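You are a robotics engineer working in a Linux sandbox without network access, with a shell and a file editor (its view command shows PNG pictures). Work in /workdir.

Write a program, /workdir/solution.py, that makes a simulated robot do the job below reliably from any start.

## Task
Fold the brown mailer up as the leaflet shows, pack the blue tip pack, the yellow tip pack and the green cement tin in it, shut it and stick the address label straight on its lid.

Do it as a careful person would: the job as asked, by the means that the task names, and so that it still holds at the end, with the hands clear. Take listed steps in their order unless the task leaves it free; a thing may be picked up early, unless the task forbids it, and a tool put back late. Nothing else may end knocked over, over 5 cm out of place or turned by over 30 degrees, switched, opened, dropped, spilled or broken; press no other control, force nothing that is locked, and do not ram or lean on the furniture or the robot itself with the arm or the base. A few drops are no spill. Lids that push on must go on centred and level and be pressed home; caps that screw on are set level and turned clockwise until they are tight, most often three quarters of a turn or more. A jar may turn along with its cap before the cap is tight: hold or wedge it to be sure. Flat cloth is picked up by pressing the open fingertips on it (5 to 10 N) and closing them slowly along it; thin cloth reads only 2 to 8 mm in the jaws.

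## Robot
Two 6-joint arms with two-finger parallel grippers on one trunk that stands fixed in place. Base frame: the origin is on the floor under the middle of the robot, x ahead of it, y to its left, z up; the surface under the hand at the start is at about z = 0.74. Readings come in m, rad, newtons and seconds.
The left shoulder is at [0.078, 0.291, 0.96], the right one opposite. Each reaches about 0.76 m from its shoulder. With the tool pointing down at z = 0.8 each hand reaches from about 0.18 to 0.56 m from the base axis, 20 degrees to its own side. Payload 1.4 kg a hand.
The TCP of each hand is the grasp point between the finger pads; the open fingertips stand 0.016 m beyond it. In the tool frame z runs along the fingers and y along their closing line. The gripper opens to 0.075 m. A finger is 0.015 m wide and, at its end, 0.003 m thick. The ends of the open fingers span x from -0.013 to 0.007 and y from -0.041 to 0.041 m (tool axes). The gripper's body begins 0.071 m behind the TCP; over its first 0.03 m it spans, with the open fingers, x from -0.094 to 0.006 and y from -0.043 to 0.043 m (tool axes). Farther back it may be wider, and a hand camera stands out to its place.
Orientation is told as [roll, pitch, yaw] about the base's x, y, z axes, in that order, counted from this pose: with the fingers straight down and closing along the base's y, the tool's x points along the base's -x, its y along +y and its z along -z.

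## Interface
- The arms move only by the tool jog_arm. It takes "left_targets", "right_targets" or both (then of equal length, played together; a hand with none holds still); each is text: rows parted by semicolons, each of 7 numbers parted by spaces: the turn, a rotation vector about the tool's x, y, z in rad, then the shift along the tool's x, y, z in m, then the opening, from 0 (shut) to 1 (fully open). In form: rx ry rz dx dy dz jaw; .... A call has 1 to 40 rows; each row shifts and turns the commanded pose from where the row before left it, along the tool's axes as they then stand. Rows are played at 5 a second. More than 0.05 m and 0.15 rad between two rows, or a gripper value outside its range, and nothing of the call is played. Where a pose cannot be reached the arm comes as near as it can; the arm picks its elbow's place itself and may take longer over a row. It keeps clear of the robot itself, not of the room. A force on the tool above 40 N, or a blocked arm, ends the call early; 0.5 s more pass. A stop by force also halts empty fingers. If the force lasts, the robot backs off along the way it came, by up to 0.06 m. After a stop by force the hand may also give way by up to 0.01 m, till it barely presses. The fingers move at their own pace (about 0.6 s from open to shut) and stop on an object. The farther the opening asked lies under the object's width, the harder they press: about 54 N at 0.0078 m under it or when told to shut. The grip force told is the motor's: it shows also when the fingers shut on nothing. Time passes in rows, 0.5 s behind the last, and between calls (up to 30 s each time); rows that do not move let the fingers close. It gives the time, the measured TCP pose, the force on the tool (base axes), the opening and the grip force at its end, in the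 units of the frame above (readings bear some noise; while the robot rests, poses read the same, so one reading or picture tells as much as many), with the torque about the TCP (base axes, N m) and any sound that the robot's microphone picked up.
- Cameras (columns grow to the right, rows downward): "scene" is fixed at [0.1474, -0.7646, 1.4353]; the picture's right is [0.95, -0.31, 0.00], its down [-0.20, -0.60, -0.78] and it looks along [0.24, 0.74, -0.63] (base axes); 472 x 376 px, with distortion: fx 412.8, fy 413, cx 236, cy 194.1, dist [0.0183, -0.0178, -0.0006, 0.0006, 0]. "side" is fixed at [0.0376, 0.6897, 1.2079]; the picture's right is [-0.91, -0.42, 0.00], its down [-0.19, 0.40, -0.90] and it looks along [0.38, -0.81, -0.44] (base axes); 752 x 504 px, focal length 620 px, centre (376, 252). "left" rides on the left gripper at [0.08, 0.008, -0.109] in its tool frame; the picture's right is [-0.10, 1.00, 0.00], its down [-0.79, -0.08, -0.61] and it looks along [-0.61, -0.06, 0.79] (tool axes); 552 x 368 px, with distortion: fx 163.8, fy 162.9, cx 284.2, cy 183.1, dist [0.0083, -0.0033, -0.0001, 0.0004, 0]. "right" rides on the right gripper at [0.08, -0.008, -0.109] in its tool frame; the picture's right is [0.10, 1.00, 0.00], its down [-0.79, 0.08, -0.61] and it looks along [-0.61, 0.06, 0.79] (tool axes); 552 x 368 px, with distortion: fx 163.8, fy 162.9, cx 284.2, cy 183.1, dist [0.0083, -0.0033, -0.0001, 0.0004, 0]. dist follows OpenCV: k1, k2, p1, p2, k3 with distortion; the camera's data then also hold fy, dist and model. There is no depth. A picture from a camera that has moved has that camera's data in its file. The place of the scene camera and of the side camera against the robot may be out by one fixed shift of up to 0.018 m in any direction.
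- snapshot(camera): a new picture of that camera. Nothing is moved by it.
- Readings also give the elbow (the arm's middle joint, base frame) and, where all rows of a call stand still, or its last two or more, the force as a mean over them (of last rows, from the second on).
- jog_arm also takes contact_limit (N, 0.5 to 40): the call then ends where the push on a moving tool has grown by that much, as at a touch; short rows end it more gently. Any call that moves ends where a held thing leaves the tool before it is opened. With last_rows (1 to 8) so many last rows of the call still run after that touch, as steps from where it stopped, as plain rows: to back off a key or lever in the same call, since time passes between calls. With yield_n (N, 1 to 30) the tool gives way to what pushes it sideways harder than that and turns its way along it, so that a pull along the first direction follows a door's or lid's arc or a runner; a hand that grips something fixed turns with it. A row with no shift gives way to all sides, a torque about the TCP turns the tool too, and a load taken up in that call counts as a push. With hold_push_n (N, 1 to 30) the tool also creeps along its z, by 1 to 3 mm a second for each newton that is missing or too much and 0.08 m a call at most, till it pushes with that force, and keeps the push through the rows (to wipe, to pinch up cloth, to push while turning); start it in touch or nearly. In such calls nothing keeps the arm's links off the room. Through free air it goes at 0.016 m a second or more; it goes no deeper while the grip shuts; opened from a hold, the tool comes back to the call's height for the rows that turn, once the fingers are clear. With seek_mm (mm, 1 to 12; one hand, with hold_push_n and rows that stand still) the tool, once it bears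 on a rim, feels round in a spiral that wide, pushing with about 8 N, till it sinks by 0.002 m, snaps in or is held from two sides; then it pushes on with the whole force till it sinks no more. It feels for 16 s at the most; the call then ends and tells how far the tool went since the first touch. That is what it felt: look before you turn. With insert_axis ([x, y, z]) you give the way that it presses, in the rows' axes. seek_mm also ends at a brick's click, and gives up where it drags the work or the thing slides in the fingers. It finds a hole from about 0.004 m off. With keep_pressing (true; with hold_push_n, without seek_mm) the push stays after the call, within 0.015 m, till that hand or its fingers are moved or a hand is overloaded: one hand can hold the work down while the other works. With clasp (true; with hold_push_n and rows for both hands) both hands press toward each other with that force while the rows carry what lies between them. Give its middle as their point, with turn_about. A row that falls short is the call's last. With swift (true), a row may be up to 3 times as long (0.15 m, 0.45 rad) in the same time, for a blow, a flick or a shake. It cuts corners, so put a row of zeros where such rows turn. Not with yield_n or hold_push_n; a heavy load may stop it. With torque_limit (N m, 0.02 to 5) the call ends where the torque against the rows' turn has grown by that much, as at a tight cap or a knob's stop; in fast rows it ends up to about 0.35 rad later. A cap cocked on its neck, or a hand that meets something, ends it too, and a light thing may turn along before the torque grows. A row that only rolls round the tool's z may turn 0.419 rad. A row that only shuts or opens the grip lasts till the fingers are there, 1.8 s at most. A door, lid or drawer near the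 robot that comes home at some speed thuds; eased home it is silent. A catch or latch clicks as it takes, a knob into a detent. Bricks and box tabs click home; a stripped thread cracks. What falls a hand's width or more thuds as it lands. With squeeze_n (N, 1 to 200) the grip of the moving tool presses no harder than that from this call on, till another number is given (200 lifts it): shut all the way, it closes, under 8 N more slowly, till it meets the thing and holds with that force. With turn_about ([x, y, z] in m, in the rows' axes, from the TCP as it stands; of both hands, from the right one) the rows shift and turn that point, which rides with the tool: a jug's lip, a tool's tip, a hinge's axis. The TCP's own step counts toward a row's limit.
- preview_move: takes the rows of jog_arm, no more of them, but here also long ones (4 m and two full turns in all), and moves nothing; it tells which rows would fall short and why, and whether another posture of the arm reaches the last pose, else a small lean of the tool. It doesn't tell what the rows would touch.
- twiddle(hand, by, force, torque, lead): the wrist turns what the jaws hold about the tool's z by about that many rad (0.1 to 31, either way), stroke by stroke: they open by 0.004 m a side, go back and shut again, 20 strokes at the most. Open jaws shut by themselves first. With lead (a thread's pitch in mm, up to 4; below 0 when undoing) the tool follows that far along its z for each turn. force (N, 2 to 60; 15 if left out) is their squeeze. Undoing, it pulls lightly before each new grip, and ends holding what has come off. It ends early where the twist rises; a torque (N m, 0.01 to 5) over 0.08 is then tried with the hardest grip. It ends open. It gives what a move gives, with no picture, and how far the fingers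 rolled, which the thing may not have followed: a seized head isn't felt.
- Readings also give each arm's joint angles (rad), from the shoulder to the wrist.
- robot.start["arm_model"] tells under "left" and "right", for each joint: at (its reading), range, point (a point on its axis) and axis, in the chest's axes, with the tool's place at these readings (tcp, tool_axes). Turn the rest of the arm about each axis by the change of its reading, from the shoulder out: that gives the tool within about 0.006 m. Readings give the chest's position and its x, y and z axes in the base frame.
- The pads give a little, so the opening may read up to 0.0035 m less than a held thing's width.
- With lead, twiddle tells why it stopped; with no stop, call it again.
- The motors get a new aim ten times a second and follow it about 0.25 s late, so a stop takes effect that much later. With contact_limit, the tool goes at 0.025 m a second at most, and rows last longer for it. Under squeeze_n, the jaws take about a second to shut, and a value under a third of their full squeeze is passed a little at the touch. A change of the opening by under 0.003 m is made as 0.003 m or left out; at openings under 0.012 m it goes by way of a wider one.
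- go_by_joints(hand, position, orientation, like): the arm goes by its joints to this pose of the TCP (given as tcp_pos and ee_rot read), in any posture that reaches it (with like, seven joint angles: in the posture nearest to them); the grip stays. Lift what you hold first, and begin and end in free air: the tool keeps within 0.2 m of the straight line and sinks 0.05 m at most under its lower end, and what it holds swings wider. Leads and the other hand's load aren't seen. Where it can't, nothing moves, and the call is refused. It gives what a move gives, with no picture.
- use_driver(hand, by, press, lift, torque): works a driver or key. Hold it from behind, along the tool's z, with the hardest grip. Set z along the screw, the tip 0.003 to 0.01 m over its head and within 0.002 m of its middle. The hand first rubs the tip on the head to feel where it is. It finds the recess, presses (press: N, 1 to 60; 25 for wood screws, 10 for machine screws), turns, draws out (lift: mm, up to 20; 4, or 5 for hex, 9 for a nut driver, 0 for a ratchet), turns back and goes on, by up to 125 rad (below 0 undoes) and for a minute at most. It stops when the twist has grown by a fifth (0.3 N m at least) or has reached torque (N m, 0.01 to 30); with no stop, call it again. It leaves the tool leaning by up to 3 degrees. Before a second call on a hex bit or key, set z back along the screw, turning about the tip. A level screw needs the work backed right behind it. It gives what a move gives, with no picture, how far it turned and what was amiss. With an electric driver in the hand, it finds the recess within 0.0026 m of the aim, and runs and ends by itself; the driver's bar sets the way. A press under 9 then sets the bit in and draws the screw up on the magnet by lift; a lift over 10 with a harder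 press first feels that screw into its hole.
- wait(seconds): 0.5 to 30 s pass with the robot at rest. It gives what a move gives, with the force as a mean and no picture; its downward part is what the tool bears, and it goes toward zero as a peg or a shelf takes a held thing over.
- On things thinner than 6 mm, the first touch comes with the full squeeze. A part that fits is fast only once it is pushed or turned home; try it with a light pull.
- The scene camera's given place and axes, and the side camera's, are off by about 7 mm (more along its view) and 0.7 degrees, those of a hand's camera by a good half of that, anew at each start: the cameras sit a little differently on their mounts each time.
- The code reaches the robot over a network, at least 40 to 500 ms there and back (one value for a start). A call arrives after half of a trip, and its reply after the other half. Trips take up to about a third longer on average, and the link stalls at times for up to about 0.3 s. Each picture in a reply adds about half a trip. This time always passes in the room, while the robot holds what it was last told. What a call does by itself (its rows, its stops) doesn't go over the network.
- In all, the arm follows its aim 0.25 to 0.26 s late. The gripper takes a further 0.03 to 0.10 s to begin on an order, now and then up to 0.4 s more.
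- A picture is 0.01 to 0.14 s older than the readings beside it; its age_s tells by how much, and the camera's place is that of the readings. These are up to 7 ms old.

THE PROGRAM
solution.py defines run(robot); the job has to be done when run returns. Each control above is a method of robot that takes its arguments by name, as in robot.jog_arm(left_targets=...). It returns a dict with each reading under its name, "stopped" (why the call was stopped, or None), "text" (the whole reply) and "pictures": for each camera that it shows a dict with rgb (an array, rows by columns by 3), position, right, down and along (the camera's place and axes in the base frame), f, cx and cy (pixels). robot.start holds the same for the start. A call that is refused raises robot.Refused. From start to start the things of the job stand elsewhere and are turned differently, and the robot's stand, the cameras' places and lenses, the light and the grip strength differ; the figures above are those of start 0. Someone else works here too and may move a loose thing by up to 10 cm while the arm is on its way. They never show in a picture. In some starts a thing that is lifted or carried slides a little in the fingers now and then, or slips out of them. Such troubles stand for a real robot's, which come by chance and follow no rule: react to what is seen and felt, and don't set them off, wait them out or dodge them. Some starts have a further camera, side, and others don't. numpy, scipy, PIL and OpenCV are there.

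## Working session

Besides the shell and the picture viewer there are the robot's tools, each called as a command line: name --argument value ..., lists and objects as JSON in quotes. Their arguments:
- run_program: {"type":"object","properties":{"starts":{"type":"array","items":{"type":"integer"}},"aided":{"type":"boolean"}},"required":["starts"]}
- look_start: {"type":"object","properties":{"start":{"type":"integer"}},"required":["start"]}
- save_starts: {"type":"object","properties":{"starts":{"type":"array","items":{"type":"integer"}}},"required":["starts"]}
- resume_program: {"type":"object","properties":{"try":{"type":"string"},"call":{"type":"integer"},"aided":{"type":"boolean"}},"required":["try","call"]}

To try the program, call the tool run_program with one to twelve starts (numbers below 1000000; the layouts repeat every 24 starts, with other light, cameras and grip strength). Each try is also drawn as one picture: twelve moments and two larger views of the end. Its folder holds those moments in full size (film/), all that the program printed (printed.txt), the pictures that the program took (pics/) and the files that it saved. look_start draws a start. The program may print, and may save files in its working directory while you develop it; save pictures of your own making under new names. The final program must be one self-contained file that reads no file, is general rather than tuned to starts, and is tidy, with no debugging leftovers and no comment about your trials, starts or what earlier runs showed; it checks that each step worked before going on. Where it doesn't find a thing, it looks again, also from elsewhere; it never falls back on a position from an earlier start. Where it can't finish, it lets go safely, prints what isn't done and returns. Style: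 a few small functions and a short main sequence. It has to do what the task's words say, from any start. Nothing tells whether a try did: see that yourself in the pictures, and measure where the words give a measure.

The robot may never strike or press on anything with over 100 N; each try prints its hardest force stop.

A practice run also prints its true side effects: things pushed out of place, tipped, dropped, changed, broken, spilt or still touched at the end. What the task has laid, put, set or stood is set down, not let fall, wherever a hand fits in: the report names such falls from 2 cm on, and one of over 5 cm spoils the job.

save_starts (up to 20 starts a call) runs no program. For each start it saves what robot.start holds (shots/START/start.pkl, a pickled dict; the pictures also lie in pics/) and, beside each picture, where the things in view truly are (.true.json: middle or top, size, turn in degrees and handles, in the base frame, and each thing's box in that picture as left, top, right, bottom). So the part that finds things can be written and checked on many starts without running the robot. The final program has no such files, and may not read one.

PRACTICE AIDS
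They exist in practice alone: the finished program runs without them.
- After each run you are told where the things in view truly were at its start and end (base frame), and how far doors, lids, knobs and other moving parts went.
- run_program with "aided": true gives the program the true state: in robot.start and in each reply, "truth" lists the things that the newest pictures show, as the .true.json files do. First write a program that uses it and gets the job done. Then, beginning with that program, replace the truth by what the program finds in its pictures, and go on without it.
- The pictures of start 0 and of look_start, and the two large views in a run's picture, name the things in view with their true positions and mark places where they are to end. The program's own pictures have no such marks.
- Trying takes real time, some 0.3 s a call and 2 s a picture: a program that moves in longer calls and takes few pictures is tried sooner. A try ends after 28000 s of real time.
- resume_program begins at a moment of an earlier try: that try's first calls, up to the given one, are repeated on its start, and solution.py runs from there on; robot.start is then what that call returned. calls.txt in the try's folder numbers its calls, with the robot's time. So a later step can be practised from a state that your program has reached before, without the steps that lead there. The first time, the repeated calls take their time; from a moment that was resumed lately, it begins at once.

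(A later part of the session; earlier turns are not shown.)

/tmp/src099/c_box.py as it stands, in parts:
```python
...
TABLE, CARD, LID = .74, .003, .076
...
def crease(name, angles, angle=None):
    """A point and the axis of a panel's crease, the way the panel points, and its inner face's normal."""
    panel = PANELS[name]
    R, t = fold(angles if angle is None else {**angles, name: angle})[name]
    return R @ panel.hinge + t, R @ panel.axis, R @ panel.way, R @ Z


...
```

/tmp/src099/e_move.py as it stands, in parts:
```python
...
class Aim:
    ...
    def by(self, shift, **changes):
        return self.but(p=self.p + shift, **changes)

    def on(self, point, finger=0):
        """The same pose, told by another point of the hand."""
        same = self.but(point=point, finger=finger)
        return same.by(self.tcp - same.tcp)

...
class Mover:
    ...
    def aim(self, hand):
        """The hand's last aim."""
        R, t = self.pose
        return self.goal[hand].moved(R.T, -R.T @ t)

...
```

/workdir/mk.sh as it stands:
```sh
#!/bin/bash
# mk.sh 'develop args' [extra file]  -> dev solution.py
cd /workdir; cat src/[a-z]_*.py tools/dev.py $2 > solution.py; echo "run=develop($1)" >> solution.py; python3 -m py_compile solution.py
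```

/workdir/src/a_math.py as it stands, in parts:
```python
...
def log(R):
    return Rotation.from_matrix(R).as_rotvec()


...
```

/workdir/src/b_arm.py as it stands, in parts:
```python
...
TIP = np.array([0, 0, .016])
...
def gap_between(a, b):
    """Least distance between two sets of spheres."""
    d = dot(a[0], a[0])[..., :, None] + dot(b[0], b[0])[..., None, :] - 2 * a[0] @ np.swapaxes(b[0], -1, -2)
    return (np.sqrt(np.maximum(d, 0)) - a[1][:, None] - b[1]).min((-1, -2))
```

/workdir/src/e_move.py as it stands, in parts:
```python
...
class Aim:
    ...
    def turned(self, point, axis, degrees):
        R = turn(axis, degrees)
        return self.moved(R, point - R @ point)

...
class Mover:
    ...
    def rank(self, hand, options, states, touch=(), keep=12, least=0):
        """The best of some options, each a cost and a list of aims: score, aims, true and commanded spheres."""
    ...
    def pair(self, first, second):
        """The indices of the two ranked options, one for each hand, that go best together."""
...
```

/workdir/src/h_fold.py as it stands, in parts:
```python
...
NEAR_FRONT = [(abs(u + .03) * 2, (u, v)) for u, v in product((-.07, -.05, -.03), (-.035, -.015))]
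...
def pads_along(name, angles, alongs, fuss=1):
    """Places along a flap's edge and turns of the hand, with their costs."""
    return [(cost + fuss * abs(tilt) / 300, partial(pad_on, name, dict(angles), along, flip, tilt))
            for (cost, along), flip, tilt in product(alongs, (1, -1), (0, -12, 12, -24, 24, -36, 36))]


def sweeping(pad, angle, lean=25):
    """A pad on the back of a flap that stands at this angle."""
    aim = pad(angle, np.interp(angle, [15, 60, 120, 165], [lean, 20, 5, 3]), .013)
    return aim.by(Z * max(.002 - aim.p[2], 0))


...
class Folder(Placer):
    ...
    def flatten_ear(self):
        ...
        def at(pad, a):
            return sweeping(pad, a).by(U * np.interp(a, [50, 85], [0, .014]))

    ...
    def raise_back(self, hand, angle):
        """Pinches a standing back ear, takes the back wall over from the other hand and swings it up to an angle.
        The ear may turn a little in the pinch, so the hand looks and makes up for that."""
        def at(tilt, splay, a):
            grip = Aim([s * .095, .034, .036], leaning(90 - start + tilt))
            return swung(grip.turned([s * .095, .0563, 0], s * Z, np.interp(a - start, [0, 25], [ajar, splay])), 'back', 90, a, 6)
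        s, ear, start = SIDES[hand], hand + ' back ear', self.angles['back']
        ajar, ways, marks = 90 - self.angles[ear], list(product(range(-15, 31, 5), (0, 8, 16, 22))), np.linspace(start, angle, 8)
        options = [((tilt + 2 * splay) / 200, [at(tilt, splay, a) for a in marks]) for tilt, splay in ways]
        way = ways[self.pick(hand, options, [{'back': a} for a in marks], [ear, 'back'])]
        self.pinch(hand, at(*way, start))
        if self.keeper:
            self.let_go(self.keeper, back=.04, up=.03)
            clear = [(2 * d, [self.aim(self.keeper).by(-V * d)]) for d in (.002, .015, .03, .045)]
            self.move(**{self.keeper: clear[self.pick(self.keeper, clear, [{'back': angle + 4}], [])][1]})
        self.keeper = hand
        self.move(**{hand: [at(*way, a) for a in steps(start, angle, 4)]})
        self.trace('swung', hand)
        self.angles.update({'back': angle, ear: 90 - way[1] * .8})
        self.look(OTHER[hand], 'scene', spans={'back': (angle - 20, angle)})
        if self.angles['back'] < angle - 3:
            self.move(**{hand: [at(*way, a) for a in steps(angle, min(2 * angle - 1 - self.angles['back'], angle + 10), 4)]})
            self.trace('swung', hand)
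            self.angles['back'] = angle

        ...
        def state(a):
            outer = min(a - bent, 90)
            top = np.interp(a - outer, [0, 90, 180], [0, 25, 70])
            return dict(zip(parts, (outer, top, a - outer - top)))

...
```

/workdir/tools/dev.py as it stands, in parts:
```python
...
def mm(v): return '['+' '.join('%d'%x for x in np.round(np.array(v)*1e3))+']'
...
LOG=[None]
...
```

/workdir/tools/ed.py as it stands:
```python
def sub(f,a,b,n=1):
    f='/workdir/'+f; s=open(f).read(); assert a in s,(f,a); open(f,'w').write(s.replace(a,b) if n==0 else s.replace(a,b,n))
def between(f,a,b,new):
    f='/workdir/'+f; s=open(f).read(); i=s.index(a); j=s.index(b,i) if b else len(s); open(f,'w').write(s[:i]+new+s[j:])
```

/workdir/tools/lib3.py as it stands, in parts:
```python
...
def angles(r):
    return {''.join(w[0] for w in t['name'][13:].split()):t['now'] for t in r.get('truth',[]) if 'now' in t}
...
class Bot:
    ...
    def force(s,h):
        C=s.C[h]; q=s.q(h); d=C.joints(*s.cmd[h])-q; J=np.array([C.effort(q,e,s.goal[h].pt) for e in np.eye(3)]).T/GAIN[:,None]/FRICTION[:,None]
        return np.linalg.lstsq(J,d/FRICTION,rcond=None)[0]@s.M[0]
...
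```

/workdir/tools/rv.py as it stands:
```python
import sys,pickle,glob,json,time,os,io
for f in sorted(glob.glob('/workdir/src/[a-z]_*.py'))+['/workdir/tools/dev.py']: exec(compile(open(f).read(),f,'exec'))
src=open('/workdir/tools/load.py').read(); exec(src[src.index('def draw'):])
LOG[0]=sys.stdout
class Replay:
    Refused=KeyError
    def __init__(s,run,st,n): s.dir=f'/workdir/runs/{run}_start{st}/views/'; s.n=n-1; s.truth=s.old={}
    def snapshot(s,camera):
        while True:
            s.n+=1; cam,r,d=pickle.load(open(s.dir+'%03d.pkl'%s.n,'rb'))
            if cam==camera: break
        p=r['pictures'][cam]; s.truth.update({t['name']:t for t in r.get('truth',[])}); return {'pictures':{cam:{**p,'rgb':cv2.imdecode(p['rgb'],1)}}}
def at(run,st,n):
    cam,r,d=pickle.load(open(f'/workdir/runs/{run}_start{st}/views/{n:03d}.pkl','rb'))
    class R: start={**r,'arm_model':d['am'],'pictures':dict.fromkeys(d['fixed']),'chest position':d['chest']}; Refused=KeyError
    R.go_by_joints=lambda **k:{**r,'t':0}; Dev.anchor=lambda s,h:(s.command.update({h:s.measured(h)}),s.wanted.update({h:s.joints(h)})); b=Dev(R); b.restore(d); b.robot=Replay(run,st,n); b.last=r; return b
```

```bash
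cd /workdir && cat dry.sh; cat > /tmp/t3.py <<'E'
exec(open('/workdir/tools/rv.py').read())
LOG[0]=io.StringIO()
for st in 146,150,151,152,153,154,156,157,158,159,164,166:
    L=open(f'runs/157_start{st}/log.txt').read().split('\n')
    i=next(i for i,l in enumerate(L) if l.startswith('  swung')); k=int(L[i+1].split()[1]) if 'look' in L[i+1] else None
    k=next(int(l.split()[1]) for l in L[i:] if l.startswith('  look'))
    b=at('157',st,k); b.angles.update({'front':17,'right front ear':31}); b.attempt=0
    def at_(pad,a): return sweeping(pad,a).by(U*np.interp(a,[50,85],[0,.014]))
    ear='right front ear'
    def pinched(pad,a):
        hinge,axis=crease(ear,{'front':85})[:2]
        return pad(85,5,.015,CARD).on(TIP).by(.026*U,jaw=0).turned(hinge,axis,a)
    pads=pads_along('front',{},[(0,-.092)],20); options=[(c,[at_(p,17),at_(p,50),pinched(p,-30)]) for c,p in pads]; states=[{}, {'front':50},{'front':85}]
    work=b.rank('right',options,states,['front',ear],keep=40); out=[]
    for spots in NEAR_FRONT,[(4*(.06-u),(u,v)) for u,v in product((-.06,-.03,0,.03,.06),(-.02,.01))]:
        stands=b.stands('left',spots,-3*V); r=b.rank('left',stands,states,keep=400); c,s=b.pair(work,r)
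        A=next(o for o in work if o.index==c); B=next(o for o in r if o.index==s); aim=stands[s][1][0]
        out.append('%d %s F%.0f g%.2f/%.2f gap%d'%(c,mm(aim.p[:2]),aim.force[2],A.grade,B.grade,1e3*min(gap_between(A.true,B.true).min(),gap_between(A.told,B.told).min())))
    print(st,mm(b.state[48:50]),'%.0f'%b.state[50],'held',mm(b.aim('left').p[:2]),'F%.0f'%b.aim('left').force[2],'|',' | '.join(out))
E
python3 /tmp/t3.py
```

```text
#!/bin/bash
export OMP_NUM_THREADS=1 OPENBLAS_NUM_THREADS=1; cd /workdir; timeout 575 python3 tools/dry.py "$1" ${2:-0} 2>&1 | awk '!s[$0]++' | cut -c1-600 | head -40
146 [395 -23] -90 held [-68 -16] F-25 | 7 [-50 -15] F-16 g1.10/1.10 gap41 | 7 [-60 10] F-25 g1.10/1.10 gap47
150 [437 -17] -89 held [-67 -15] F-25 | 7 [-50 -15] F-20 g1.10/1.10 gap50 | 7 [-30 10] F-20 g1.10/1.10 gap49
151 [447 -17] -88 held [-29 -13] F-25 | 7 [-50 -15] F-20 g1.10/0.98 gap51 | 7 [-30 10] F-21 g1.10/1.10 gap41
152 [406 -15] -92 held [-28 -16] F-25 | 7 [-50 -15] F-19 g1.10/1.10 gap50 | 7 [-60 10] F-25 g1.10/1.10 gap43
153 [445 -128] -89 held [-49 -15] F-22 | 7 [-70 -15] F-21 g1.10/1.10 gap31 | 7 [-30 10] F-16 g1.10/1.10 gap43
154 [391 -16] -89 held [-28 -15] F-25 | 7 [-50 -15] F-18 g1.10/1.10 gap49 | 7 [-60 10] F-25 g1.10/1.10 gap48
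156 [400 -74] -81 held [-71 -15] F-25 | 7 [-70 -15] F-25 g1.10/1.10 gap42 | 7 [-30 10] F-20 g1.10/1.10 gap46
157 [393 -22] -87 held [-67 -16] F-25 | 7 [-50 -15] F-19 g1.10/1.10 gap49 | 7 [-60 10] F-25 g1.10/1.10 gap48
158 [389 32] -87 held [-28 -14] F-25 | 7 [-50 -15] F-19 g1.10/0.98 gap50 | 7 [-60 10] F-25 g1.10/1.10 gap43
159 [397 8] -80 held [-67 -16] F-25 | 7 [-50 -15] F-18 g1.10/1.10 gap46 | 7 [-60 10] F-25 g1.10/1.10 gap47
164 [392 -2] -88 held [-28 -15] F-25 | 7 [-50 -15] F-19 g1.10/1.10 gap50 | 7 [-60 10] F-25 g1.10/1.10 gap42
166 [389 -10] -92 held [-28 -15] F-25 | 7 [-50 -15] F-19 g1.10/1.01 gap50 | 7 [-60 10] F-25 g1.10/1.10 gap43
```

```bash
cd /workdir && cat > /tmp/e.py <<'E'
from ed import *
sub('src/h_fold.py','''def sweeping(pad, angle, lean=25):''','''def sweeping(pad, angle, lean=25, depth=.013):''')
sub('src/h_fold.py','''[lean, 20, 5, 3]), .013)''','''[lean, 20, 5, 3]), depth)''')
sub('src/h_fold.py','''            return sweeping(pad, a).by(U * np.interp(a, [50, 85], [0, .014]))''','''            return sweeping(pad, a, depth=np.interp(a, [55, 85], [.022, .015])).by(U * np.interp(a, [50, 85], [0, .014]))''')
sub('src/h_fold.py','''        ajar, ways, marks = 90 - self.angles[ear], list(product(range(-15, 31, 5), (0, 8, 16, 22))), np.linspace(start, angle, 8)
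''','''        ajar = max((90 - self.angles[ear]) / 2, 81 - self.angles[ear])
        ways, marks = list(product(range(-15, 31, 5), (0, 8, 16, 22))), np.linspace(start, angle, 8)
''')
E
PYTHONPATH=tools python3 /tmp/e.py; ./mk.sh "source='157',stage=3,stop=4,tries=2,peek=1,steps=(4,)"; grep '== 4' runs/157_start{154,159,146}/log.txt
```

```text
runs/157_start154/log.txt:== 4 stand_front call 92 t 137.2
runs/157_start159/log.txt:== 4 stand_front call 79 t 159.0
runs/157_start146/log.txt:== 4 stand_front call 108 t 198.5
```

resume_program --try "157_start154" --call 92 --aided true

```text
start 154: the program ran to its end; ended at 247 s after 83 calls; force stops 0; side effects: parcel is still touched; picture: runs/160_start154/film.png
truly, at the start (base frame, m): brown mailer middle [0.342, -0.008, 0.741], turned -79.0 degrees; blue tip pack middle [0.401, 0.282, 0.749], turned 167.0 degrees; brown mailer inside top [0.346, -0.007, 0.743], turned -79.0 degrees; yellow tip pack middle [0.511, 0.315, 0.749], turned 66.0 degrees; green cement tin middle [0.618, 0.267, 0.748], turned -80.0 degrees; address label middle [0.554, -0.278, 0.815], turned -105.0 degrees; brown mailer front wall middle [0.251, -0.025, 0.741], turned to -0.0 degrees (shut 90.0, open 0.0); brown mailer left inner wall middle [0.303, 0.203, 0.741], turned to 0.0 degrees (shut 90.0, open 0.0); brown mailer left wall top middle [0.31, 0.164, 0.741], turned to 0.0 degrees (shut 90.0, open 0.0); brown mailer right front ear middle [0.274, -0.143, 0.741], turned to -0.0 degrees (shut 90.0, open 0.0); brown mailer left outer wall middle [0.318, 0.125, 0.741], turned to -0.0 degrees (shut 90.0, open 0.0); brown mailer left front ear middle [0.23, 0.093, 0.741], turned to -0.0 degrees (shut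 90.0, open 0.0); brown mailer right outer wall middle [0.367, -0.141, 0.741], turned to -0.0 degrees (shut 90.0, open 0.0); brown mailer left back ear middle [0.41, 0.127, 0.741], turned to 0.0 degrees (shut 90.0, open 0.0); brown mailer right wall top middle [0.374, -0.18, 0.741], turned to 0.0 degrees (shut 90.0, open 0.0); brown mailer back wall middle [0.434, 0.009, 0.741], turned to -0.0 degrees (shut 90.0, open 0.0)
truly, at the end (base frame, m): brown mailer middle [0.395, -0.019, 0.741], turned -84.0 degrees; blue tip pack middle [0.401, 0.282, 0.749], turned 167.0 degrees; brown mailer inside top [0.399, -0.019, 0.743], turned -84.0 degrees; yellow tip pack middle [0.511, 0.315, 0.749], turned 66.0 degrees; green cement tin middle [0.618, 0.267, 0.748], turned -80.0 degrees; address label middle [0.554, -0.278, 0.815], turned -105.0 degrees; brown mailer left back ear middle [0.473, 0.11, 0.742], turned to 0.5 degrees (shut 90.0, open 0.0); brown mailer back wall middle [0.487, -0.009, 0.741], turned to 0.0 degrees (shut 90.0, open 0.0); brown mailer left outer wall middle [0.38, 0.115, 0.741], turned to 0.0 degrees (shut 90.0, open 0.0); brown mailer right front ear middle [0.34, -0.146, 0.775], turned to -3.8 degrees (shut 90.0, open 0.0); brown mailer front wall middle [0.329, -0.027, 0.776], turned to 74.3 degrees (shut 90.0, open 0.0); brown mailer left wall top middle [0.375, 0.154, 0.742], turned to 0.1 degrees (shut 90.0, open 0.0); brown mailer left front ear middle [0.315, 0.093, 0.775], turned to -1.0 degrees (shut 90.0, open 0.0); brown mailer left lid wing middle [0.565, 0.114, 0.742], turned to 0.4 degrees (shut 90.0, open 0.0); brown mailer right outer wall middle [0.409, -0.154, 0.741], turned to -0.0 degrees (shut 90.0, open 0.0); brown mailer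 lid middle [0.578, 0.001, 0.741], turned to -0.0 degrees (shut 90.0, open 0.0)
truly, parts that move: brown mailer front wall turns from 90 (shut) to 0 (open) degrees: -0 at the start, -0 to 138.3 on the way, 74.3 at the end; brown mailer left inner wall turns from 90 (shut) to 0 (open) degrees: 0 at the start, 0 to 0 on the way, 0 at the end; brown mailer left wall top turns from 90 (shut) to 0 (open) degrees: 0 at the start, 0 to 0.1 on the way, 0.1 at the end; brown mailer right front ear turns from 90 (shut) to 0 (open) degrees: -0 at the start, -8.9 to 66 on the way, -3.8 at the end; brown mailer left outer wall turns from 90 (shut) to 0 (open) degrees: -0 at the start, -0 to 0.5 on the way, 0 at the end; brown mailer left front ear turns from 90 (shut) to 0 (open) degrees: -0 at the start, -6.5 to -0 on the way, -1 at the end; brown mailer right outer wall turns from 90 (shut) to 0 (open) degrees: -0 at the start, -0.1 to -0 on the way, -0 at the end; brown mailer left back ear turns from 90 (shut) to 0 (open) degrees: 0 at the start, 0 to 0.5 on the way, 0.5 at the end
```

resume_program --try "157_start159" --call 79 --aided true

```text
start 159: the program ran to its end; ended at 320 s after 82 calls; force stops 0; side effects: parcel is still touched; picture: runs/161_start159/film.png
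truly, at the start (base frame, m): brown mailer middle [0.41, -0.036, 0.741], turned -73.0 degrees; blue tip pack middle [0.408, 0.296, 0.749], turned 3.0 degrees; brown mailer inside top [0.414, -0.034, 0.743], turned -73.0 degrees; yellow tip pack middle [0.469, 0.225, 0.749], turned -2.0 degrees; green cement tin middle [0.579, 0.285, 0.748], turned -112.0 degrees; address label middle [0.278, -0.305, 0.815], turned -68.0 degrees; brown mailer front wall middle [0.321, -0.062, 0.741], turned to 0.0 degrees (shut 90.0, open 0.0); brown mailer right front ear middle [0.357, -0.177, 0.741], turned to -0.0 degrees (shut 90.0, open 0.0); brown mailer left front ear middle [0.287, 0.053, 0.741], turned to -0.0 degrees (shut 90.0, open 0.0); brown mailer right outer wall middle [0.449, -0.165, 0.741], turned to -0.0 degrees (shut 90.0, open 0.0); brown mailer left outer wall middle [0.371, 0.094, 0.741], turned to -0.0 degrees (shut 90.0, open 0.0); label feeder middle [0.302, -0.296, 0.777], turned -68.0 degrees; brown mailer right wall top middle [0.461, -0.203, 0.741], turned to 0.0 degrees (shut 90.0, open 0.0); brown mailer back wall middle [0.499, -0.008, 0.741], turned to -0.0 degrees (shut 90.0, open 0.0); brown mailer left inner wall middle [0.348, 0.169, 0.741], turned to 0.0 degrees (shut 90.0, open 0.0); brown mailer left wall top middle [0.359, 0.132, 0.741], turned to 0.0 degrees (shut 90.0, open 0.0)
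truly, at the end (base frame, m): brown mailer middle [0.407, 0.008, 0.741], turned -74.0 degrees; blue tip pack middle [0.408, 0.296, 0.749], turned 3.0 degrees; brown mailer inside top [0.411, 0.009, 0.743], turned -74.0 degrees; yellow tip pack middle [0.469, 0.225, 0.749], turned -2.0 degrees; green cement tin middle [0.579, 0.285, 0.748], turned -112.0 degrees; address label middle [0.278, -0.305, 0.815], turned -68.0 degrees; brown mailer left back ear middle [0.462, 0.148, 0.742], turned to 0.0 degrees (shut 90.0, open 0.0); brown mailer left outer wall middle [0.37, 0.138, 0.741], turned to 0.0 degrees (shut 90.0, open 0.0); brown mailer back wall middle [0.497, 0.033, 0.741], turned to 0.0 degrees (shut 90.0, open 0.0); brown mailer front wall middle [0.346, -0.009, 0.777], turned to 79.6 degrees (shut 90.0, open 0.0); brown mailer right front ear middle [0.378, -0.125, 0.776], turned to -3.8 degrees (shut 90.0, open 0.0); brown mailer left front ear middle [0.313, 0.106, 0.776], turned to -1.2 degrees (shut 90.0, open 0.0); brown mailer left wall top middle [0.359, 0.176, 0.742], turned to 0.1 degrees (shut 90.0, open 0.0); brown mailer left lid wing middle [0.553, 0.168, 0.742], turned to 0.0 degrees (shut 90.0, open 0.0); brown mailer left inner wall middle [0.349, 0.214, 0.742], turned to -0.0 degrees (shut 90.0, open 0.0); brown mailer lid middle [0.585, 0.058, 0.741], turned to -0.0 degrees (shut 90.0, open 0.0)
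truly, parts that move: brown mailer front wall turns from 90 (shut) to 0 (open) degrees: 0 at the start, 0 to 137.8 on the way, 79.6 at the end; brown mailer right front ear turns from 90 (shut) to 0 (open) degrees: -0 at the start, -7.8 to 58.4 on the way, -3.8 at the end; brown mailer left front ear turns from 90 (shut) to 0 (open) degrees: -0 at the start, -5.6 to -0 on the way, -1.2 at the end; brown mailer right outer wall turns from 90 (shut) to 0 (open) degrees: -0 at the start, -0 to -0 on the way, -0 at the end; brown mailer left outer wall turns from 90 (shut) to 0 (open) degrees: -0 at the start, -0 to -0 on the way, 0 at the end; brown mailer right wall top turns from 90 (shut) to 0 (open) degrees: 0 at the start, 0 to 0.1 on the way, 0.1 at the end; brown mailer back wall turns from 90 (shut) to 0 (open) degrees: -0 at the start, -0 to -0 on the way, 0 at the end; brown mailer left inner wall turns from 90 (shut) to 0 (open) degrees: 0 at the start, 0 to 0 on the way, -0 at the end
```

```bash
cd /workdir && for d in $(ls -d runs/16[01]_*); do echo "## $d"; grep -E 'swung|step|follow|pinch|FAILED|NOTE|lrs' $d/log.txt | sed -E 's/ l \[[^]]*\]//; s/tilt0 //' | cut -c1-170 | sed -n 3,16p; done
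```

```text
## runs/160_start154
  swung 114 r [109 -131 51] d[0 -1 1] F[0 0 3] w2.1 | [386 -22 741] -89 FR37 rfe66
  look 120 lrs q0.97 n462 [391 -18] -88.7 err[0 0] 0.5 FR16(16) rfe35(36)
   step 30 r [91 -118 13] d[-1 -5 -4] F[1 0 1] w30.3 d[0 1 1] F[0 0 -18] w29.5 | [386 -22 741] -89 FR21 rfe33
   step 43 r [91 -112 25] d[-1 -10 -5] F[1 2 2] w30.4 d[1 0 2] F[0 -1 -18] w29.5 | [386 -22 741] -89 FR32 rfe33
   step 57 r [102 -98 39] d[7 -8 -3] F[1 3 2] w30.4 d[0 3 2] F[-1 -2 -18] w29.5 | [392 -21 741] -85 FR40 rfe33
   step 71 r [107 -78 53] d[6 -2 0] F[0 3 2] w30.4 d[1 2 1] F[-1 -3 -18] w29.5 | [397 -20 741] -83 FR53 rfe33
   step 85 r [105 -61 62] d[-1 1 2] F[0 3 0] w30.4 d[1 3 2] F[0 -3 -18] w29.5 | [397 -20 741] -83 FR68 rfe33
  follow 85 r [105 -61 62] d[-1 1 2] F[0 3 0] w30.4 | [397 -20 741] -83 FR68 rfe33
  pinch 139 r [119 -57 63] d[1 5 4] F[0 1 -2] w2.2 | [397 -20 741] -83 FR71 rfe-6
  look 144 lrs q0.95 n395 [399 -16] -83.7 err[1 -1] 0.5 FR38(38) rfe0(4)
   step 52 r [72 -104 43] d[2 -6 -4] F[0 0 1] w30.0 d[1 2 1] F[0 0 -26] w29.5 | [394 -19 741] -84 FR44 rfe4
   step 66 r [71 -95 52] d[1 -11 -4] F[0 1 0] w30.1 d[0 1 0] F[0 0 -25] w29.5 | [394 -19 741] -84 FR54 rfe4
   step 80 r [70 -78 57] d[0 -9 -3] F[1 2 0] w30.1 d[1 0 0] F[0 -1 -25] w29.5 | [394 -19 741] -84 FR69 rfe4
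   step 93 r [70 -64 60] d[0 -10 -2] F[0 3 -1] w30.1 d[0 -1 0] F[0 -1 -25] w29.5 | [394 -19 741] -84 FR82 rfe4
## runs/161_start159
  swung 101 r [115 -130 49] d[1 0 1] F[0 0 3] w2.1 | [398 4 741] -80 FR37 rfe58
  look 107 lrs q0.97 n466 [396 6] -79.7 err[-1 0] 0.3 FR16(16) rfe32(32)
   step 30 r [92 -119 13] d[0 -7 -4] F[0 1 1] w30.1 d[0 1 0] F[0 0 -18] w30.3 | [398 4 741] -80 FR20 rfe30
   step 44 r [93 -114 24] d[1 -12 -7] F[1 2 2] w30.4 d[1 0 0] F[0 0 -18] w30.3 | [398 4 741] -80 FR30 rfe30
   step 57 r [100 -98 36] d[5 -9 -6] F[1 2 4] w30.4 d[0 1 0] F[-1 -2 -18] w30.1 | [403 7 741] -76 FR39 rfe30
   step 71 r [103 -76 54] d[3 0 1] F[0 3 2] w30.4 d[1 2 0] F[-1 -2 -18] w30.1 | [407 8 741] -74 FR57 rfe30
   step 85 r [103 -62 61] d[-3 1 1] F[1 3 0] w30.4 d[1 1 0] F[0 -3 -17] w30.1 | [407 8 741] -74 FR70 rfe30
  follow 85 r [103 -62 61] d[-3 1 1] F[1 3 0] w30.4 | [407 8 741] -74 FR70 rfe30
  pinch 126 r [116 -48 64] d[-2 13 4] F[0 1 0] w2.1 | [407 8 741] -74 FR80 rfe-5
  look 131 lrs q0.94 n444 [406 8] -74.2 err[0 -2] -0.2 FR43(44) rfe-0(-1)
   step 56 r [50 -99 45] d[0 -5 -5] F[1 0 2] w30.1 d[0 0 -1] F[0 0 -23] w30.3 | [407 8 741] -74 FR49
   step 69 r [50 -87 55] d[0 -7 -2] F[1 1 1] w30.1 d[0 0 -1] F[-1 0 -23] w30.3 | [407 8 742] -74 FR62
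   step 82 r [50 -72 60] d[0 -6 -1] F[0 2 0] w30.3 d[1 -1 -1] F[0 -1 -23] w30.3 | [407 8 741] -74 FR75
   step 95 r [50 -61 59] d[0 -9 -3] F[0 3 -1] w30.3 d[2 -1 -1] F[0 -1 -22] w30.3 | [407 8 741] -74 FR85
```

```bash
cd /workdir && ls && cat mk.sh final.sh && wc -l src/* solution.py bak/158/final_solution.py && diff -r src bak/158/src 2>/dev/null | head -200; ls bak/158
```

```text
__pycache__
bak
ck
dry.sh
exp
final.sh
mk.sh
pics
runs
shots
solution.py
src
src_old
st.sh
start0
tools
v
#!/bin/bash
# mk.sh 'develop args' [extra file]  -> dev solution.py
cd /workdir; cat src/[a-z]_*.py tools/dev.py $2 > solution.py; echo "run=develop($1)" >> solution.py; python3 -m py_compile solution.py
#!/bin/bash
# final-form solution.py: sources without the trace lines
cd /workdir; cat src/[a-z]_*.py | grep -v '^ *self\.trace(' > solution.py; python3 -m py_compile solution.py && grep -c '' solution.py; grep -n 'trace' solution.py; python3 -m pyflakes solution.py 2>/dev/null
    51 src/a_math.py
   138 src/b_arm.py
   102 src/c_box.py
   254 src/d_see.py
   306 src/e_move.py
   200 src/e_watch.py
   217 src/f_hand.py
   220 src/g_place.py
   372 src/h_fold.py
   126 src/i_pack.py
   136 src/j_shut.py
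   156 src/k_label.py
    42 src/z_main.py
  2459 solution.py
  2269 bak/158/final_solution.py
  7048 total
a_math.py
b_arm.py
c_box.py
d_see.py
e_move.py
e_watch.py
f_hand.py
final_solution.py
g_place.py
h_fold.py
i_pack.py
j_shut.py
k_label.py
z_main.py
```

```bash
cd /workdir && for f in src/*.py; do diff -u bak/158/$(basename $f) $f; done; cat tools/dev.py | head -220
```

```text
--- bak/158/d_see.py	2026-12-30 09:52:37.312922358 +0000
+++ src/d_see.py	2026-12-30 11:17:46.356664225 +0000
@@ -137,8 +137,8 @@
         ahead, _, sink = self.R @ rays.T * [[1], [1], [-1]]
         stand = (sink > 0) & ((.162 - self.position[0]) * sink > (self.position[2] - .84) * ahead) & bool(self.arm)
         hidden = ((rays @ unit(seen).T > cone).any(1) | stand).reshape(pixels.shape[:2]).astype(np.float32)
-        hidden = cv2.warpAffine(hidden, np.eye(2, 3) * step, self.grey.shape[::-1]) > .3
-        self.open = np.where(hidden | ((self.grey < 42) & (self.brown < .09)), np.nan, 1).astype(np.float32)
+        self.free = np.where(cv2.warpAffine(hidden, np.eye(2, 3) * step, self.grey.shape[::-1]) > .3, np.nan, 1).astype(np.float32)
+        self.open = np.where((self.grey < 42) & (self.brown < .09), np.nan, self.free).astype(np.float32)
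         votes = np.nan_to_num(np.clip((self.brown - .075) / .02, -1, 1) * self.open)[::step, ::step].ravel()
         self.rays, self.votes = rays[votes != 0], votes[votes != 0]
 
@@ -189,7 +189,7 @@
         """How much each pixel looks like the rim of a thing."""
         r, g, b = np.moveaxis(self.rgb / (3 * self.grey[..., None] + 30), -1, 0)
         if name == LABEL:
-            return np.log(self.rgb[..., 2] + 10) * self.open
+            return np.log(np.maximum(self.rgb[..., 2], 40) + 10) * self.free
         hue = {'blue': b - (r + g) / 2 - .03, 'yellow': np.minimum(2 * g - r - b, r - b) - .025, 'green': g - np.maximum(r, b) - .02}
         return np.clip(hue[name.split()[0]] / .12, 0, 1) * self.open
 
--- bak/158/e_move.py	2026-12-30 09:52:37.312946410 +0000
+++ src/e_move.py	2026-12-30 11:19:24.125855843 +0000
@@ -5,6 +5,8 @@
 NONE = np.zeros(3)
 DOWN = np.diag([-1., 1, -1])
 HEEL, TOE, PALM = TIP + .006 * U, TIP - .006 * U, np.array([.006, 0, -.057])
+LENS, FOCUS = np.array([.08, 0, -.109]), np.array([.01, 0, .1])
+OFF_STAND = np.array([.187, 0, .869])    # No command may put a hand's camera both behind and below this.
 OTHER = {'left': 'right', 'right': 'left'}
 FINGERS = np.flatnonzero(HAND[:, 2] > -.045)
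 TIPS = np.flatnonzero(HAND[:, 2] > -.01)
@@ -238,6 +240,8 @@
         jaws = np.array([[a.jaw for a in way] for way in ways])
         steps = np.arange(max(len(states), q.shape[1])) % q.shape[1]
         margins = self.margins(hand, q[able][:, steps], jaws[able][:, steps], states, touch).min(1)
+        tcp, R = arm.chain((q + effort / GAIN)[able])[:2]
+        margins[:, 2] = np.minimum(margins[:, 2], (tcp + R @ LENS - OFF_STAND)[..., ::2].max(2).min(1) + .005)
         grades, costs = graded(margins, self.AMPLE), np.array(costs)[able]
         return [Option(k, grades[i], costs[i], arm.balls(q[k], jaws[k]), arm.balls((q + effort / GAIN)[k], OPEN), margins[i])
                 for i in np.argsort(costs - grades)[:keep] for k in [able[i]]]
--- bak/158/f_hand.py	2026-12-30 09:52:37.313329207 +0000
+++ src/f_hand.py	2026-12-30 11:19:24.126028372 +0000
@@ -5,7 +5,6 @@
 SURVEY = [(.38, .12, .91, 15, -25, 0), (.43, .16, .87, 35, -35, 30), (.49, .06, .88, 18, 0, 40), (.36, -.04, .87, 10, 0, 90),
           (.33, .07, .88, 0, 0, -30), (.4, .03, .87, 8, 0, -90), (.47, -.06, .87, 30, 10, -40), (.36, .05, .87, 38, 30, -20)]
 LOOKOUTS = [(.36, .3, .95, 35, 0, 0), (.25, .25, .95, 0, 0, 60), (.45, .2, .97, 50, 20, 0)]
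-LENS, FOCUS = np.array([.08, 0, -.109]), np.array([.01, 0, .1])
 Load = namedtuple('Load', 'grip low high')
 
 
--- bak/158/g_place.py	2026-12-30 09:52:37.313352393 +0000
+++ src/g_place.py	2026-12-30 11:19:24.126177489 +0000
@@ -37,8 +37,8 @@
         heading, spin = deg(np.arctan2(-out[0], out[1])), (-yaw % 180 - 90) * (square and name != TIN)
         top, pull = Z * SIZES[name][2] - .008 * unit(out), 2 * unit(end - start) - 5 * Z
         stations = [(k, start + (end - start) * k) for k in np.linspace(0, 1, int(norm(end - start) / .02) + 3)]
-        for tilt, swing, share in product((5, 20, 35), (-30, -15, 0, 15, 30), (1, .5, 0)):
-            yield tilt / 300 + abs(swing) / 200 + (1 - share) * abs(spin) / 200, [
+        for tilt, swing, share in product((-10, 5, 20, 35), (-30, -15, 0, 15, 30), (1, .5, 0)):
+            yield abs(tilt) / 300 + abs(swing) / 200 + (1 - share) * abs(spin) / 200, [
                 Aim(p + top, leaning(tilt - k * square * max(tilt - 25, 0), heading + swing + k * share * spin), .022, pull, HEEL)
                 for k, p in stations]
         top += Z * CARD - .004 * unit(out)
--- bak/158/h_fold.py	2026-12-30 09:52:37.313388990 +0000
+++ src/h_fold.py	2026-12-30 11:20:59.979515894 +0000
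@@ -28,9 +28,9 @@
             for (cost, along), flip, tilt in product(alongs, (1, -1), (0, -12, 12, -24, 24, -36, 36))]
 
 
-def sweeping(pad, angle, lean=25):
+def sweeping(pad, angle, lean=25, depth=.013):
     """A pad on the back of a flap that stands at this angle."""
-    aim = pad(angle, np.interp(angle, [15, 60, 120, 165], [lean, 20, 5, 3]), .013)
+    aim = pad(angle, np.interp(angle, [15, 60, 120, 165], [lean, 20, 5, 3]), depth)
     return aim.by(Z * max(.002 - aim.p[2], 0))
 
 
@@ -121,7 +121,7 @@
     def flatten_ear(self):
         """Pushes the front wall upright, pinches the ear that has raised it and sets that ear flat again."""
         def at(pad, a):
-            return sweeping(pad, a).by(U * np.interp(a, [50, 85], [0, .014]))
+            return sweeping(pad, a, depth=np.interp(a, [55, 85], [.022, .015])).by(U * np.interp(a, [50, 85], [0, .014]))
 
         def pinched(pad, a):
             hinge, axis = crease(ear, {'front': 85})[:2]
@@ -212,7 +212,8 @@
             grip = Aim([s * .095, .034, .036], leaning(90 - start + tilt))
             return swung(grip.turned([s * .095, .0563, 0], s * Z, np.interp(a - start, [0, 25], [ajar, splay])), 'back', 90, a, 6)
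         s, ear, start = SIDES[hand], hand + ' back ear', self.angles['back']
-        ajar, ways, marks = 90 - self.angles[ear], list(product(range(-15, 31, 5), (0, 8, 16, 22))), np.linspace(start, angle, 8)
+        ajar = max((90 - self.angles[ear]) / 2, 81 - self.angles[ear])
+        ways, marks = list(product(range(-15, 31, 5), (0, 8, 16, 22))), np.linspace(start, angle, 8)
         options = [((tilt + 2 * splay) / 200, [at(tilt, splay, a) for a in marks]) for tilt, splay in ways]
         way = ways[self.pick(hand, options, [{'back': a} for a in marks], [ear, 'back'])]
         self.pinch(hand, at(*way, start))
--- bak/158/k_label.py	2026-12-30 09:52:37.313469411 +0000
+++ src/k_label.py	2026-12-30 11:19:24.125241714 +0000
@@ -90,6 +90,8 @@
         load, arm.load = arm.load, arm.load[:0]
         views, arm.load = [self.view(name) for name in ('left', *self.fixed)], load
         self.label_taken(views)
+        for view in views:
+            view.free = view.open    # Here, what is dark is the hand and not the feeder.
         fits = []
         for slip in [0, -.004, -12], [0, -.004, 0], [0, -.004, 12]:
             for width in .005, .0025, .0015:


import os, pickle, re, time
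np.set_printoptions(precision=2,suppress=True,linewidth=200)
def mm(v): return '['+' '.join('%d'%x for x in np.round(np.array(v)*1e3))+']'
def pname(n):
    n=n[13:]
    return {'front wall':'front','back wall':'back'}.get(n) or n.replace(' wall top',' top').replace(' wall','').replace('lid wing','wing').replace('tuck flap','tuck').replace('lid tuck','tuck')
def angles_of(T):
    A={pname(n):t['now'] for n,t in T.items() if 'now' in t}; m=T.get('brown mailer')
    for n,t in T.items():
        w=pname(n).split()
        if m and len(w)==3 and w[2]=='ear' and w[1] not in A and abs(t['axis'][2])>.3:
            a=np.array(t['axis'])*np.sign(t['axis'][2]); A[w[1]]=deg(np.arctan2(a[2],a@turn(Z,m['yaw'])@V*(1 if w[1]=='back' else -1)))
    return A
def short(n): return ''.join(w[0] for w in n.split()) if ' ' in n else n[:2].upper()
def notes(r): return ' // '.join(l for l in r['text'].split('\n') if l and not l.startswith(('t:','left_','right_','chest','left joints','right joints','stops so far')))
LOG=[None]
def say(*a):
    if LOG[0] is None: LOG[0]=open('log.txt','a',buffering=1)
    print(*a,file=LOG[0])
class Count:
    def __init__(s,r,n): s.r=r; s.n=n; s.start=r.start; s.Refused=r.Refused; s.truth=s.old={}
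    def __getattr__(s,name):
        def f(**k):
            s.n+=1
            try: r=getattr(s.r,name)(**k)
            except s.Refused as e: say('  REFUSED',s.n,name,str(e)[:150]); raise
            if name=='go_by_joints': say('  anchor',s.n,k['hand'],mm(np.array(r[k['hand']+'_tcp_pos'])-k['position']),round(r['t']-s.bot.last['t'],1))
            if name=='snapshot':
                s.truth.update({t['name']:t for t in r.get('truth',[])})
                os.makedirs('views',exist_ok=True); pic=r['pictures'][k['camera']]
                pickle.dump((k['camera'],{**s.bot.last,**r,'pictures':{k['camera']:{**pic,'rgb':cv2.imencode('.png',pic['rgb'])[1]}}},s.bot.dump()),open('views/%03d.pkl'%s.n,'wb'))
            else:
                s.old=s.truth or s.old; s.truth={}
                if notes(r): say('  NOTE',s.n,notes(r)[:160])
            return r
        return f
class Done(Exception): pass
class Dev(Labeller):
    sill=.3; first=last=ck=None; off=np.zeros(3); n_edges=0; shown={}; stage=0; dry=False
    def __init__(s,robot):
        start=robot.start; s.robot=Count(robot,0); s.robot.bot=s; s.skip=0
        if s.ck:
            d=pickle.load(open(s.ck,'rb')); d=d[2] if type(d) is tuple else d; s.robot.start={**start,'arm_model':d['am'],'pictures':dict.fromkeys(d['fixed']),'chest position':d['chest']}
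        s.asleep=bool(s.ck); Labeller.__init__(s,s.robot); s.asleep=False; s.am=s.robot.start['arm_model']; s.chest=s.robot.start['chest position']
        if s.ck: s.restore(d); s.skip=s.stage+1; s.stage=0
        if s.noside: s.fixed=['scene']
    def anchor(s,h):
        if not s.asleep: return Labeller.anchor(s,h)
        s.command[h],s.wanted[h]=s.measured(h),s.joints(h)
    def dump(s):
        d={k:v for k,v in vars(s).items() if k not in('robot','arms','goal','things','last','skip','loads','watching','asleep')}
        return deepcopy(dict(d,goal={h:vars(g) for h,g in s.goal.items()},things={n:tuple(b) for n,b in s.things.items()},load=s.arms['left'].load,n=s.robot.n,rload=s.arms['right'].load,held={h:(vars(l.grip),*l[1:]) for h,l in s.loads.items()}))
    def restore(s,d):
        d=deepcopy(d); s.state[:]=d.pop('state'); s.robot.n=d.pop('n'); s.arms['left'].load=d.pop('load'); s.arms['right'].load=d.pop('rload',np.zeros((0,4))); s.loads={h:Load(Aim(**l[0]),*l[1:]) for h,l in d.pop('held',{}).items()}; s.goal={h:Aim(**g) for h,g in d.pop('goal').items()}; s.things={n:Block(*b) for n,b in d.pop('things').items()}; vars(s).update(d); s.command={h:(*c[:2],s.goal[h].jaw) for h,c in s.command.items()}
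    def persist(s,step,*a,**k):
        s.stage+=1
        if s.stage<s.skip: return
        name=getattr(step,'__name__',None) or step.func.__name__+' '+str(step.args[0])
        say('==',s.stage,name,'call',s.robot.n,'t',s.last['t'])
        def logged():
            try: return step()
            except Failed as e: say('  FAILED',s.robot.n,e); raise
        Labeller.persist(s,logged,*a,**{**k,**({'tries':s.tries} if s.tries else {})})
        if not s.dry: pickle.dump(s.dump(),open('ck%d.pkl'%s.stage,'wb'))
        if s.stage==s.stop: raise Done
    def pack_all(s):
        if s.skip<=14: return Labeller.pack_all(s)
        for u,floor in (.034, CARD), (-.034, CARD), (0, .021):
            waiting=sorted([n for n in ITEMS if n in s.things] or ITEMS,key=lambda n:n in s.things and s.stage+1>=s.skip and (s.best_grip(n) is None,s.things[n].centre[0]))
            s.persist(partial(s.pack,waiting[0],u,floor),tries=5)
    def glance(s,kind):
        if not s.peek or s.fine and s.stage not in s.fine: return ''
        s.robot.truth={}; os.makedirs('peek',exist_ok=True); os.makedirs('views',exist_ok=True)
        for c in ['side','scene'][:s.peek]:
            s.robot.n+=1; r=s.robot.r.snapshot(camera=c); p=r['pictures'][c]; s.robot.truth.update({t['name']:t for t in r.get('truth',[])})
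            v=View(c,p,np.ones(3),s.state[SLOTS[c]]); x,y=v.project(s.pose[1]+Z*.08).astype(int); k=int(.19*v.f/norm(v.position-s.pose[1]))
            cv2.imwrite('peek/%03d_%s.png'%(s.robot.n,kind),cv2.resize(cv2.getRectSubPix(p['rgb'][...,::-1].copy(),(2*k,2*k),(int(x),int(y))),(360,360),interpolation=cv2.INTER_CUBIC))
        if kind!='step': pickle.dump((None,None,s.dump()),open('views/%03d.pkl'%s.robot.n,'wb'))
        T=s.robot.truth; m=T.get('brown mailer'); A=angles_of(T)
        return '| '+(m and '%s %.0f tilt%g '%(mm(m['centre']),m['yaw'],m['tilt']) or '')+' '.join('%s%.0f'%(short(n),a) for n,a in sorted(A.items()) if n not in s.locked and abs(a)>2.5 and (s.stage not in(12,13) or n[:4]!=('righ' if s.stage==12 else 'left') or 'ear' in n))
    def snap(s,kind,cams=('right',),h='right',thing=LABEL):
        os.makedirs('peek',exist_ok=True); os.makedirs('views',exist_ok=True); T={}
        for c in cams:
            s.robot.n+=1; r=s.robot.r.snapshot(camera=c); p=r['pictures'][c]; T.update({t['name']:t for t in r.get('truth',[])})
            pickle.dump((c,{**s.last,**r,'pictures':{c:{**p,'rgb':cv2.imencode('.png',p['rgb'])[1]}}},s.dump()),open('views/%03d.pkl'%s.robot.n,'wb'))
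            v=View(c,p,np.ones(3),s.state[SLOTS[c]],*((s.arms[c],s.joints(c)) if c in HANDS else ())); w=s.felt(h).on(TIP).moved(*s.pose).p; x,y=v.project(w).astype(int); k=int(.085*v.f/norm(v.position-w))
            cv2.imwrite('peek/%03d_%s.png'%(s.robot.n,kind),cv2.resize(cv2.getRectSubPix(p['rgb'][...,::-1].copy(),(2*k,2*k),(int(x),int(y))),(360,360),interpolation=cv2.INTER_CUBIC))
        t=T.get(thing); say('  snap',s.robot.n,kind,s.tell(h),t and '| %s %.0f tilt%s'%(mm(t['centre']),t['yaw'],t.get('tilt')))
    def tell(s,h):
        f=s.felt(h); return '%s %s d%s F%s w%.1f'%(h[0],mm(f.p),mm(f.p-s.aim(h).p),mm(f.force/1e3),s.width(h)*1e3)
    def follow(s,hand,at,marks,*a,**k):
        try: Labeller.follow(s,hand,at,marks,*a,**k)
        finally: say('  follow',round(marks[-1]),s.tell(hand),s.glance('follow'))
    def trace(s,kind,*a):
        T=s.robot.old if kind=='look' and len(a[0])>8 else s.robot.truth
        if kind=='count': s.n_edges=a[0]
        elif kind=='step':
            if s.stage in s.steps: say('   step',round(a[1]),s.tell(a[0]),s.tell(OTHER[a[0]]),s.glance('step'))
        elif kind=='travel':
            if a[2].max()>.7 or a[3][:,3:5].min()<0: say('  travel',a[0][0],'%.1f'%a[2].max(),'qtscogl'[a[2].argmax()],*(mm(x[3:5]) for x in (a[3][0],a[3].min(0),a[3][-1])))
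        elif kind=='pair':
            gap=min(gap_between(a[0].true,a[1].true).min(),gap_between(a[0].told,a[1].told).min()) if a[0] is not a[1] else .099
            say('  pair',a[0].index,a[1].index,'%.2f'%a[0].margins[0],mm(a[0].margins[1:]),'%.2f'%a[1].margins[0],mm(a[1].margins[1:]),mm([gap]))
        elif kind=='look':
            m=T.get('brown mailer'); A=angles_of(T); e=''
            if m:
                d=s.state[POSE]-[*m['centre'][:2],m['yaw']]
                if len(a[0])>8: s.off=d; say('  offsets',*(deg(s.arms[h].error[:6]).round(1) for h in HANDS),d)
                d=d-s.off; e='err%s %.1f'%(mm(d[:2]),d[2])+(' TILT %g'%m['tilt'] if m['tilt'] else '')
            say('  look',s.robot.n,''.join(v.name[0] if v.name!='side' else 'S' for v in a[0][:5]),'q%.2f n%d'%(a[1],s.n_edges),mm(s.state[48:50]),'%.1f'%s.state[50],e,
                ' '.join('%s%.0f'%(short(n),s.angles[n])+('(%.0f)'%A[n] if n in A else '') for n in CREASES if n not in s.locked and (abs(s.angles[n]-s.shown.get(n,0))>2.5 or abs(A.get(n,s.angles[n])-s.angles[n])>3.5 and n[-3:] not in('top','ner'))))
            s.shown={n:s.angles[n] if abs(s.angles[n]-s.shown.get(n,0))>2.5 else s.shown.get(n,0) for n in CREASES}
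        elif kind=='found':
            b,t=s.things[a[0]],T.get(a[0]); say('  found',short(a[0]),'%.2f'%s.score,mm(b.centre[:2]),'%.0f'%b.yaw,*(['err',mm((b.centre-t['centre'])[:2]-s.off[:2]),'%.1f'%((b.yaw-t['yaw']-s.off[2]+90)%180-90)] if t else []))
        elif kind=='snap':
            if s.peek: s.snap(a[0],('right',) if a[0] in('lifted','held','up') else s.fixed[-1:])
        elif kind=='spot': s.score=a[1]
        elif kind=='plan': say('  plan',*('%.3f,%.3f,%.0f'%tuple(p) for p in a[0]),*map(short,a[1]))
        elif isinstance(a[0],str) and a[0] in HANDS: say('  '+kind,s.robot.n,s.tell(a[0]),s.glance(kind))
        else: say('  '+kind,*a)
Dev.stop=0
Dev.tries=Dev.peek=Dev.noside=0; Dev.fine=Dev.steps=()
def develop(source=None,stage=0,stop=0,tries=0,peek=0,fine=(),view=0,todo='',steps=(),noside=0):
    Dev.noside=noside
    Dev.tries,Dev.peek,Dev.fine,Dev.steps=tries,peek,fine,steps
    def run(robot):
        start=os.getcwd().split('start')[-1]; Dev.stop=stop; Dev.ck=source and f'/workdir/runs/{source}_start{start}/ck{stage}.pkl'
        if view: Dev.ck=f'/workdir/runs/{source}_start{start}/views/{view:03d}.pkl'
        bot=Dev(robot)
        try:
            if todo: bot.attempt=0; bot.stage=bot.skip-1; exec(todo,globals(),{'b':bot}); raise Done
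            fold_up(bot); bot.pack_all(); shut(bot); label(bot); bot.back_off(); say('DONE',bot.last['t'])
            for c in bot.fixed: bot.view(c)
        except Done: say('STOP',bot.robot.n)
        except Failed as e: print('FAILED at stage',bot.stage,e); say('GAVE UP')
    return run
```

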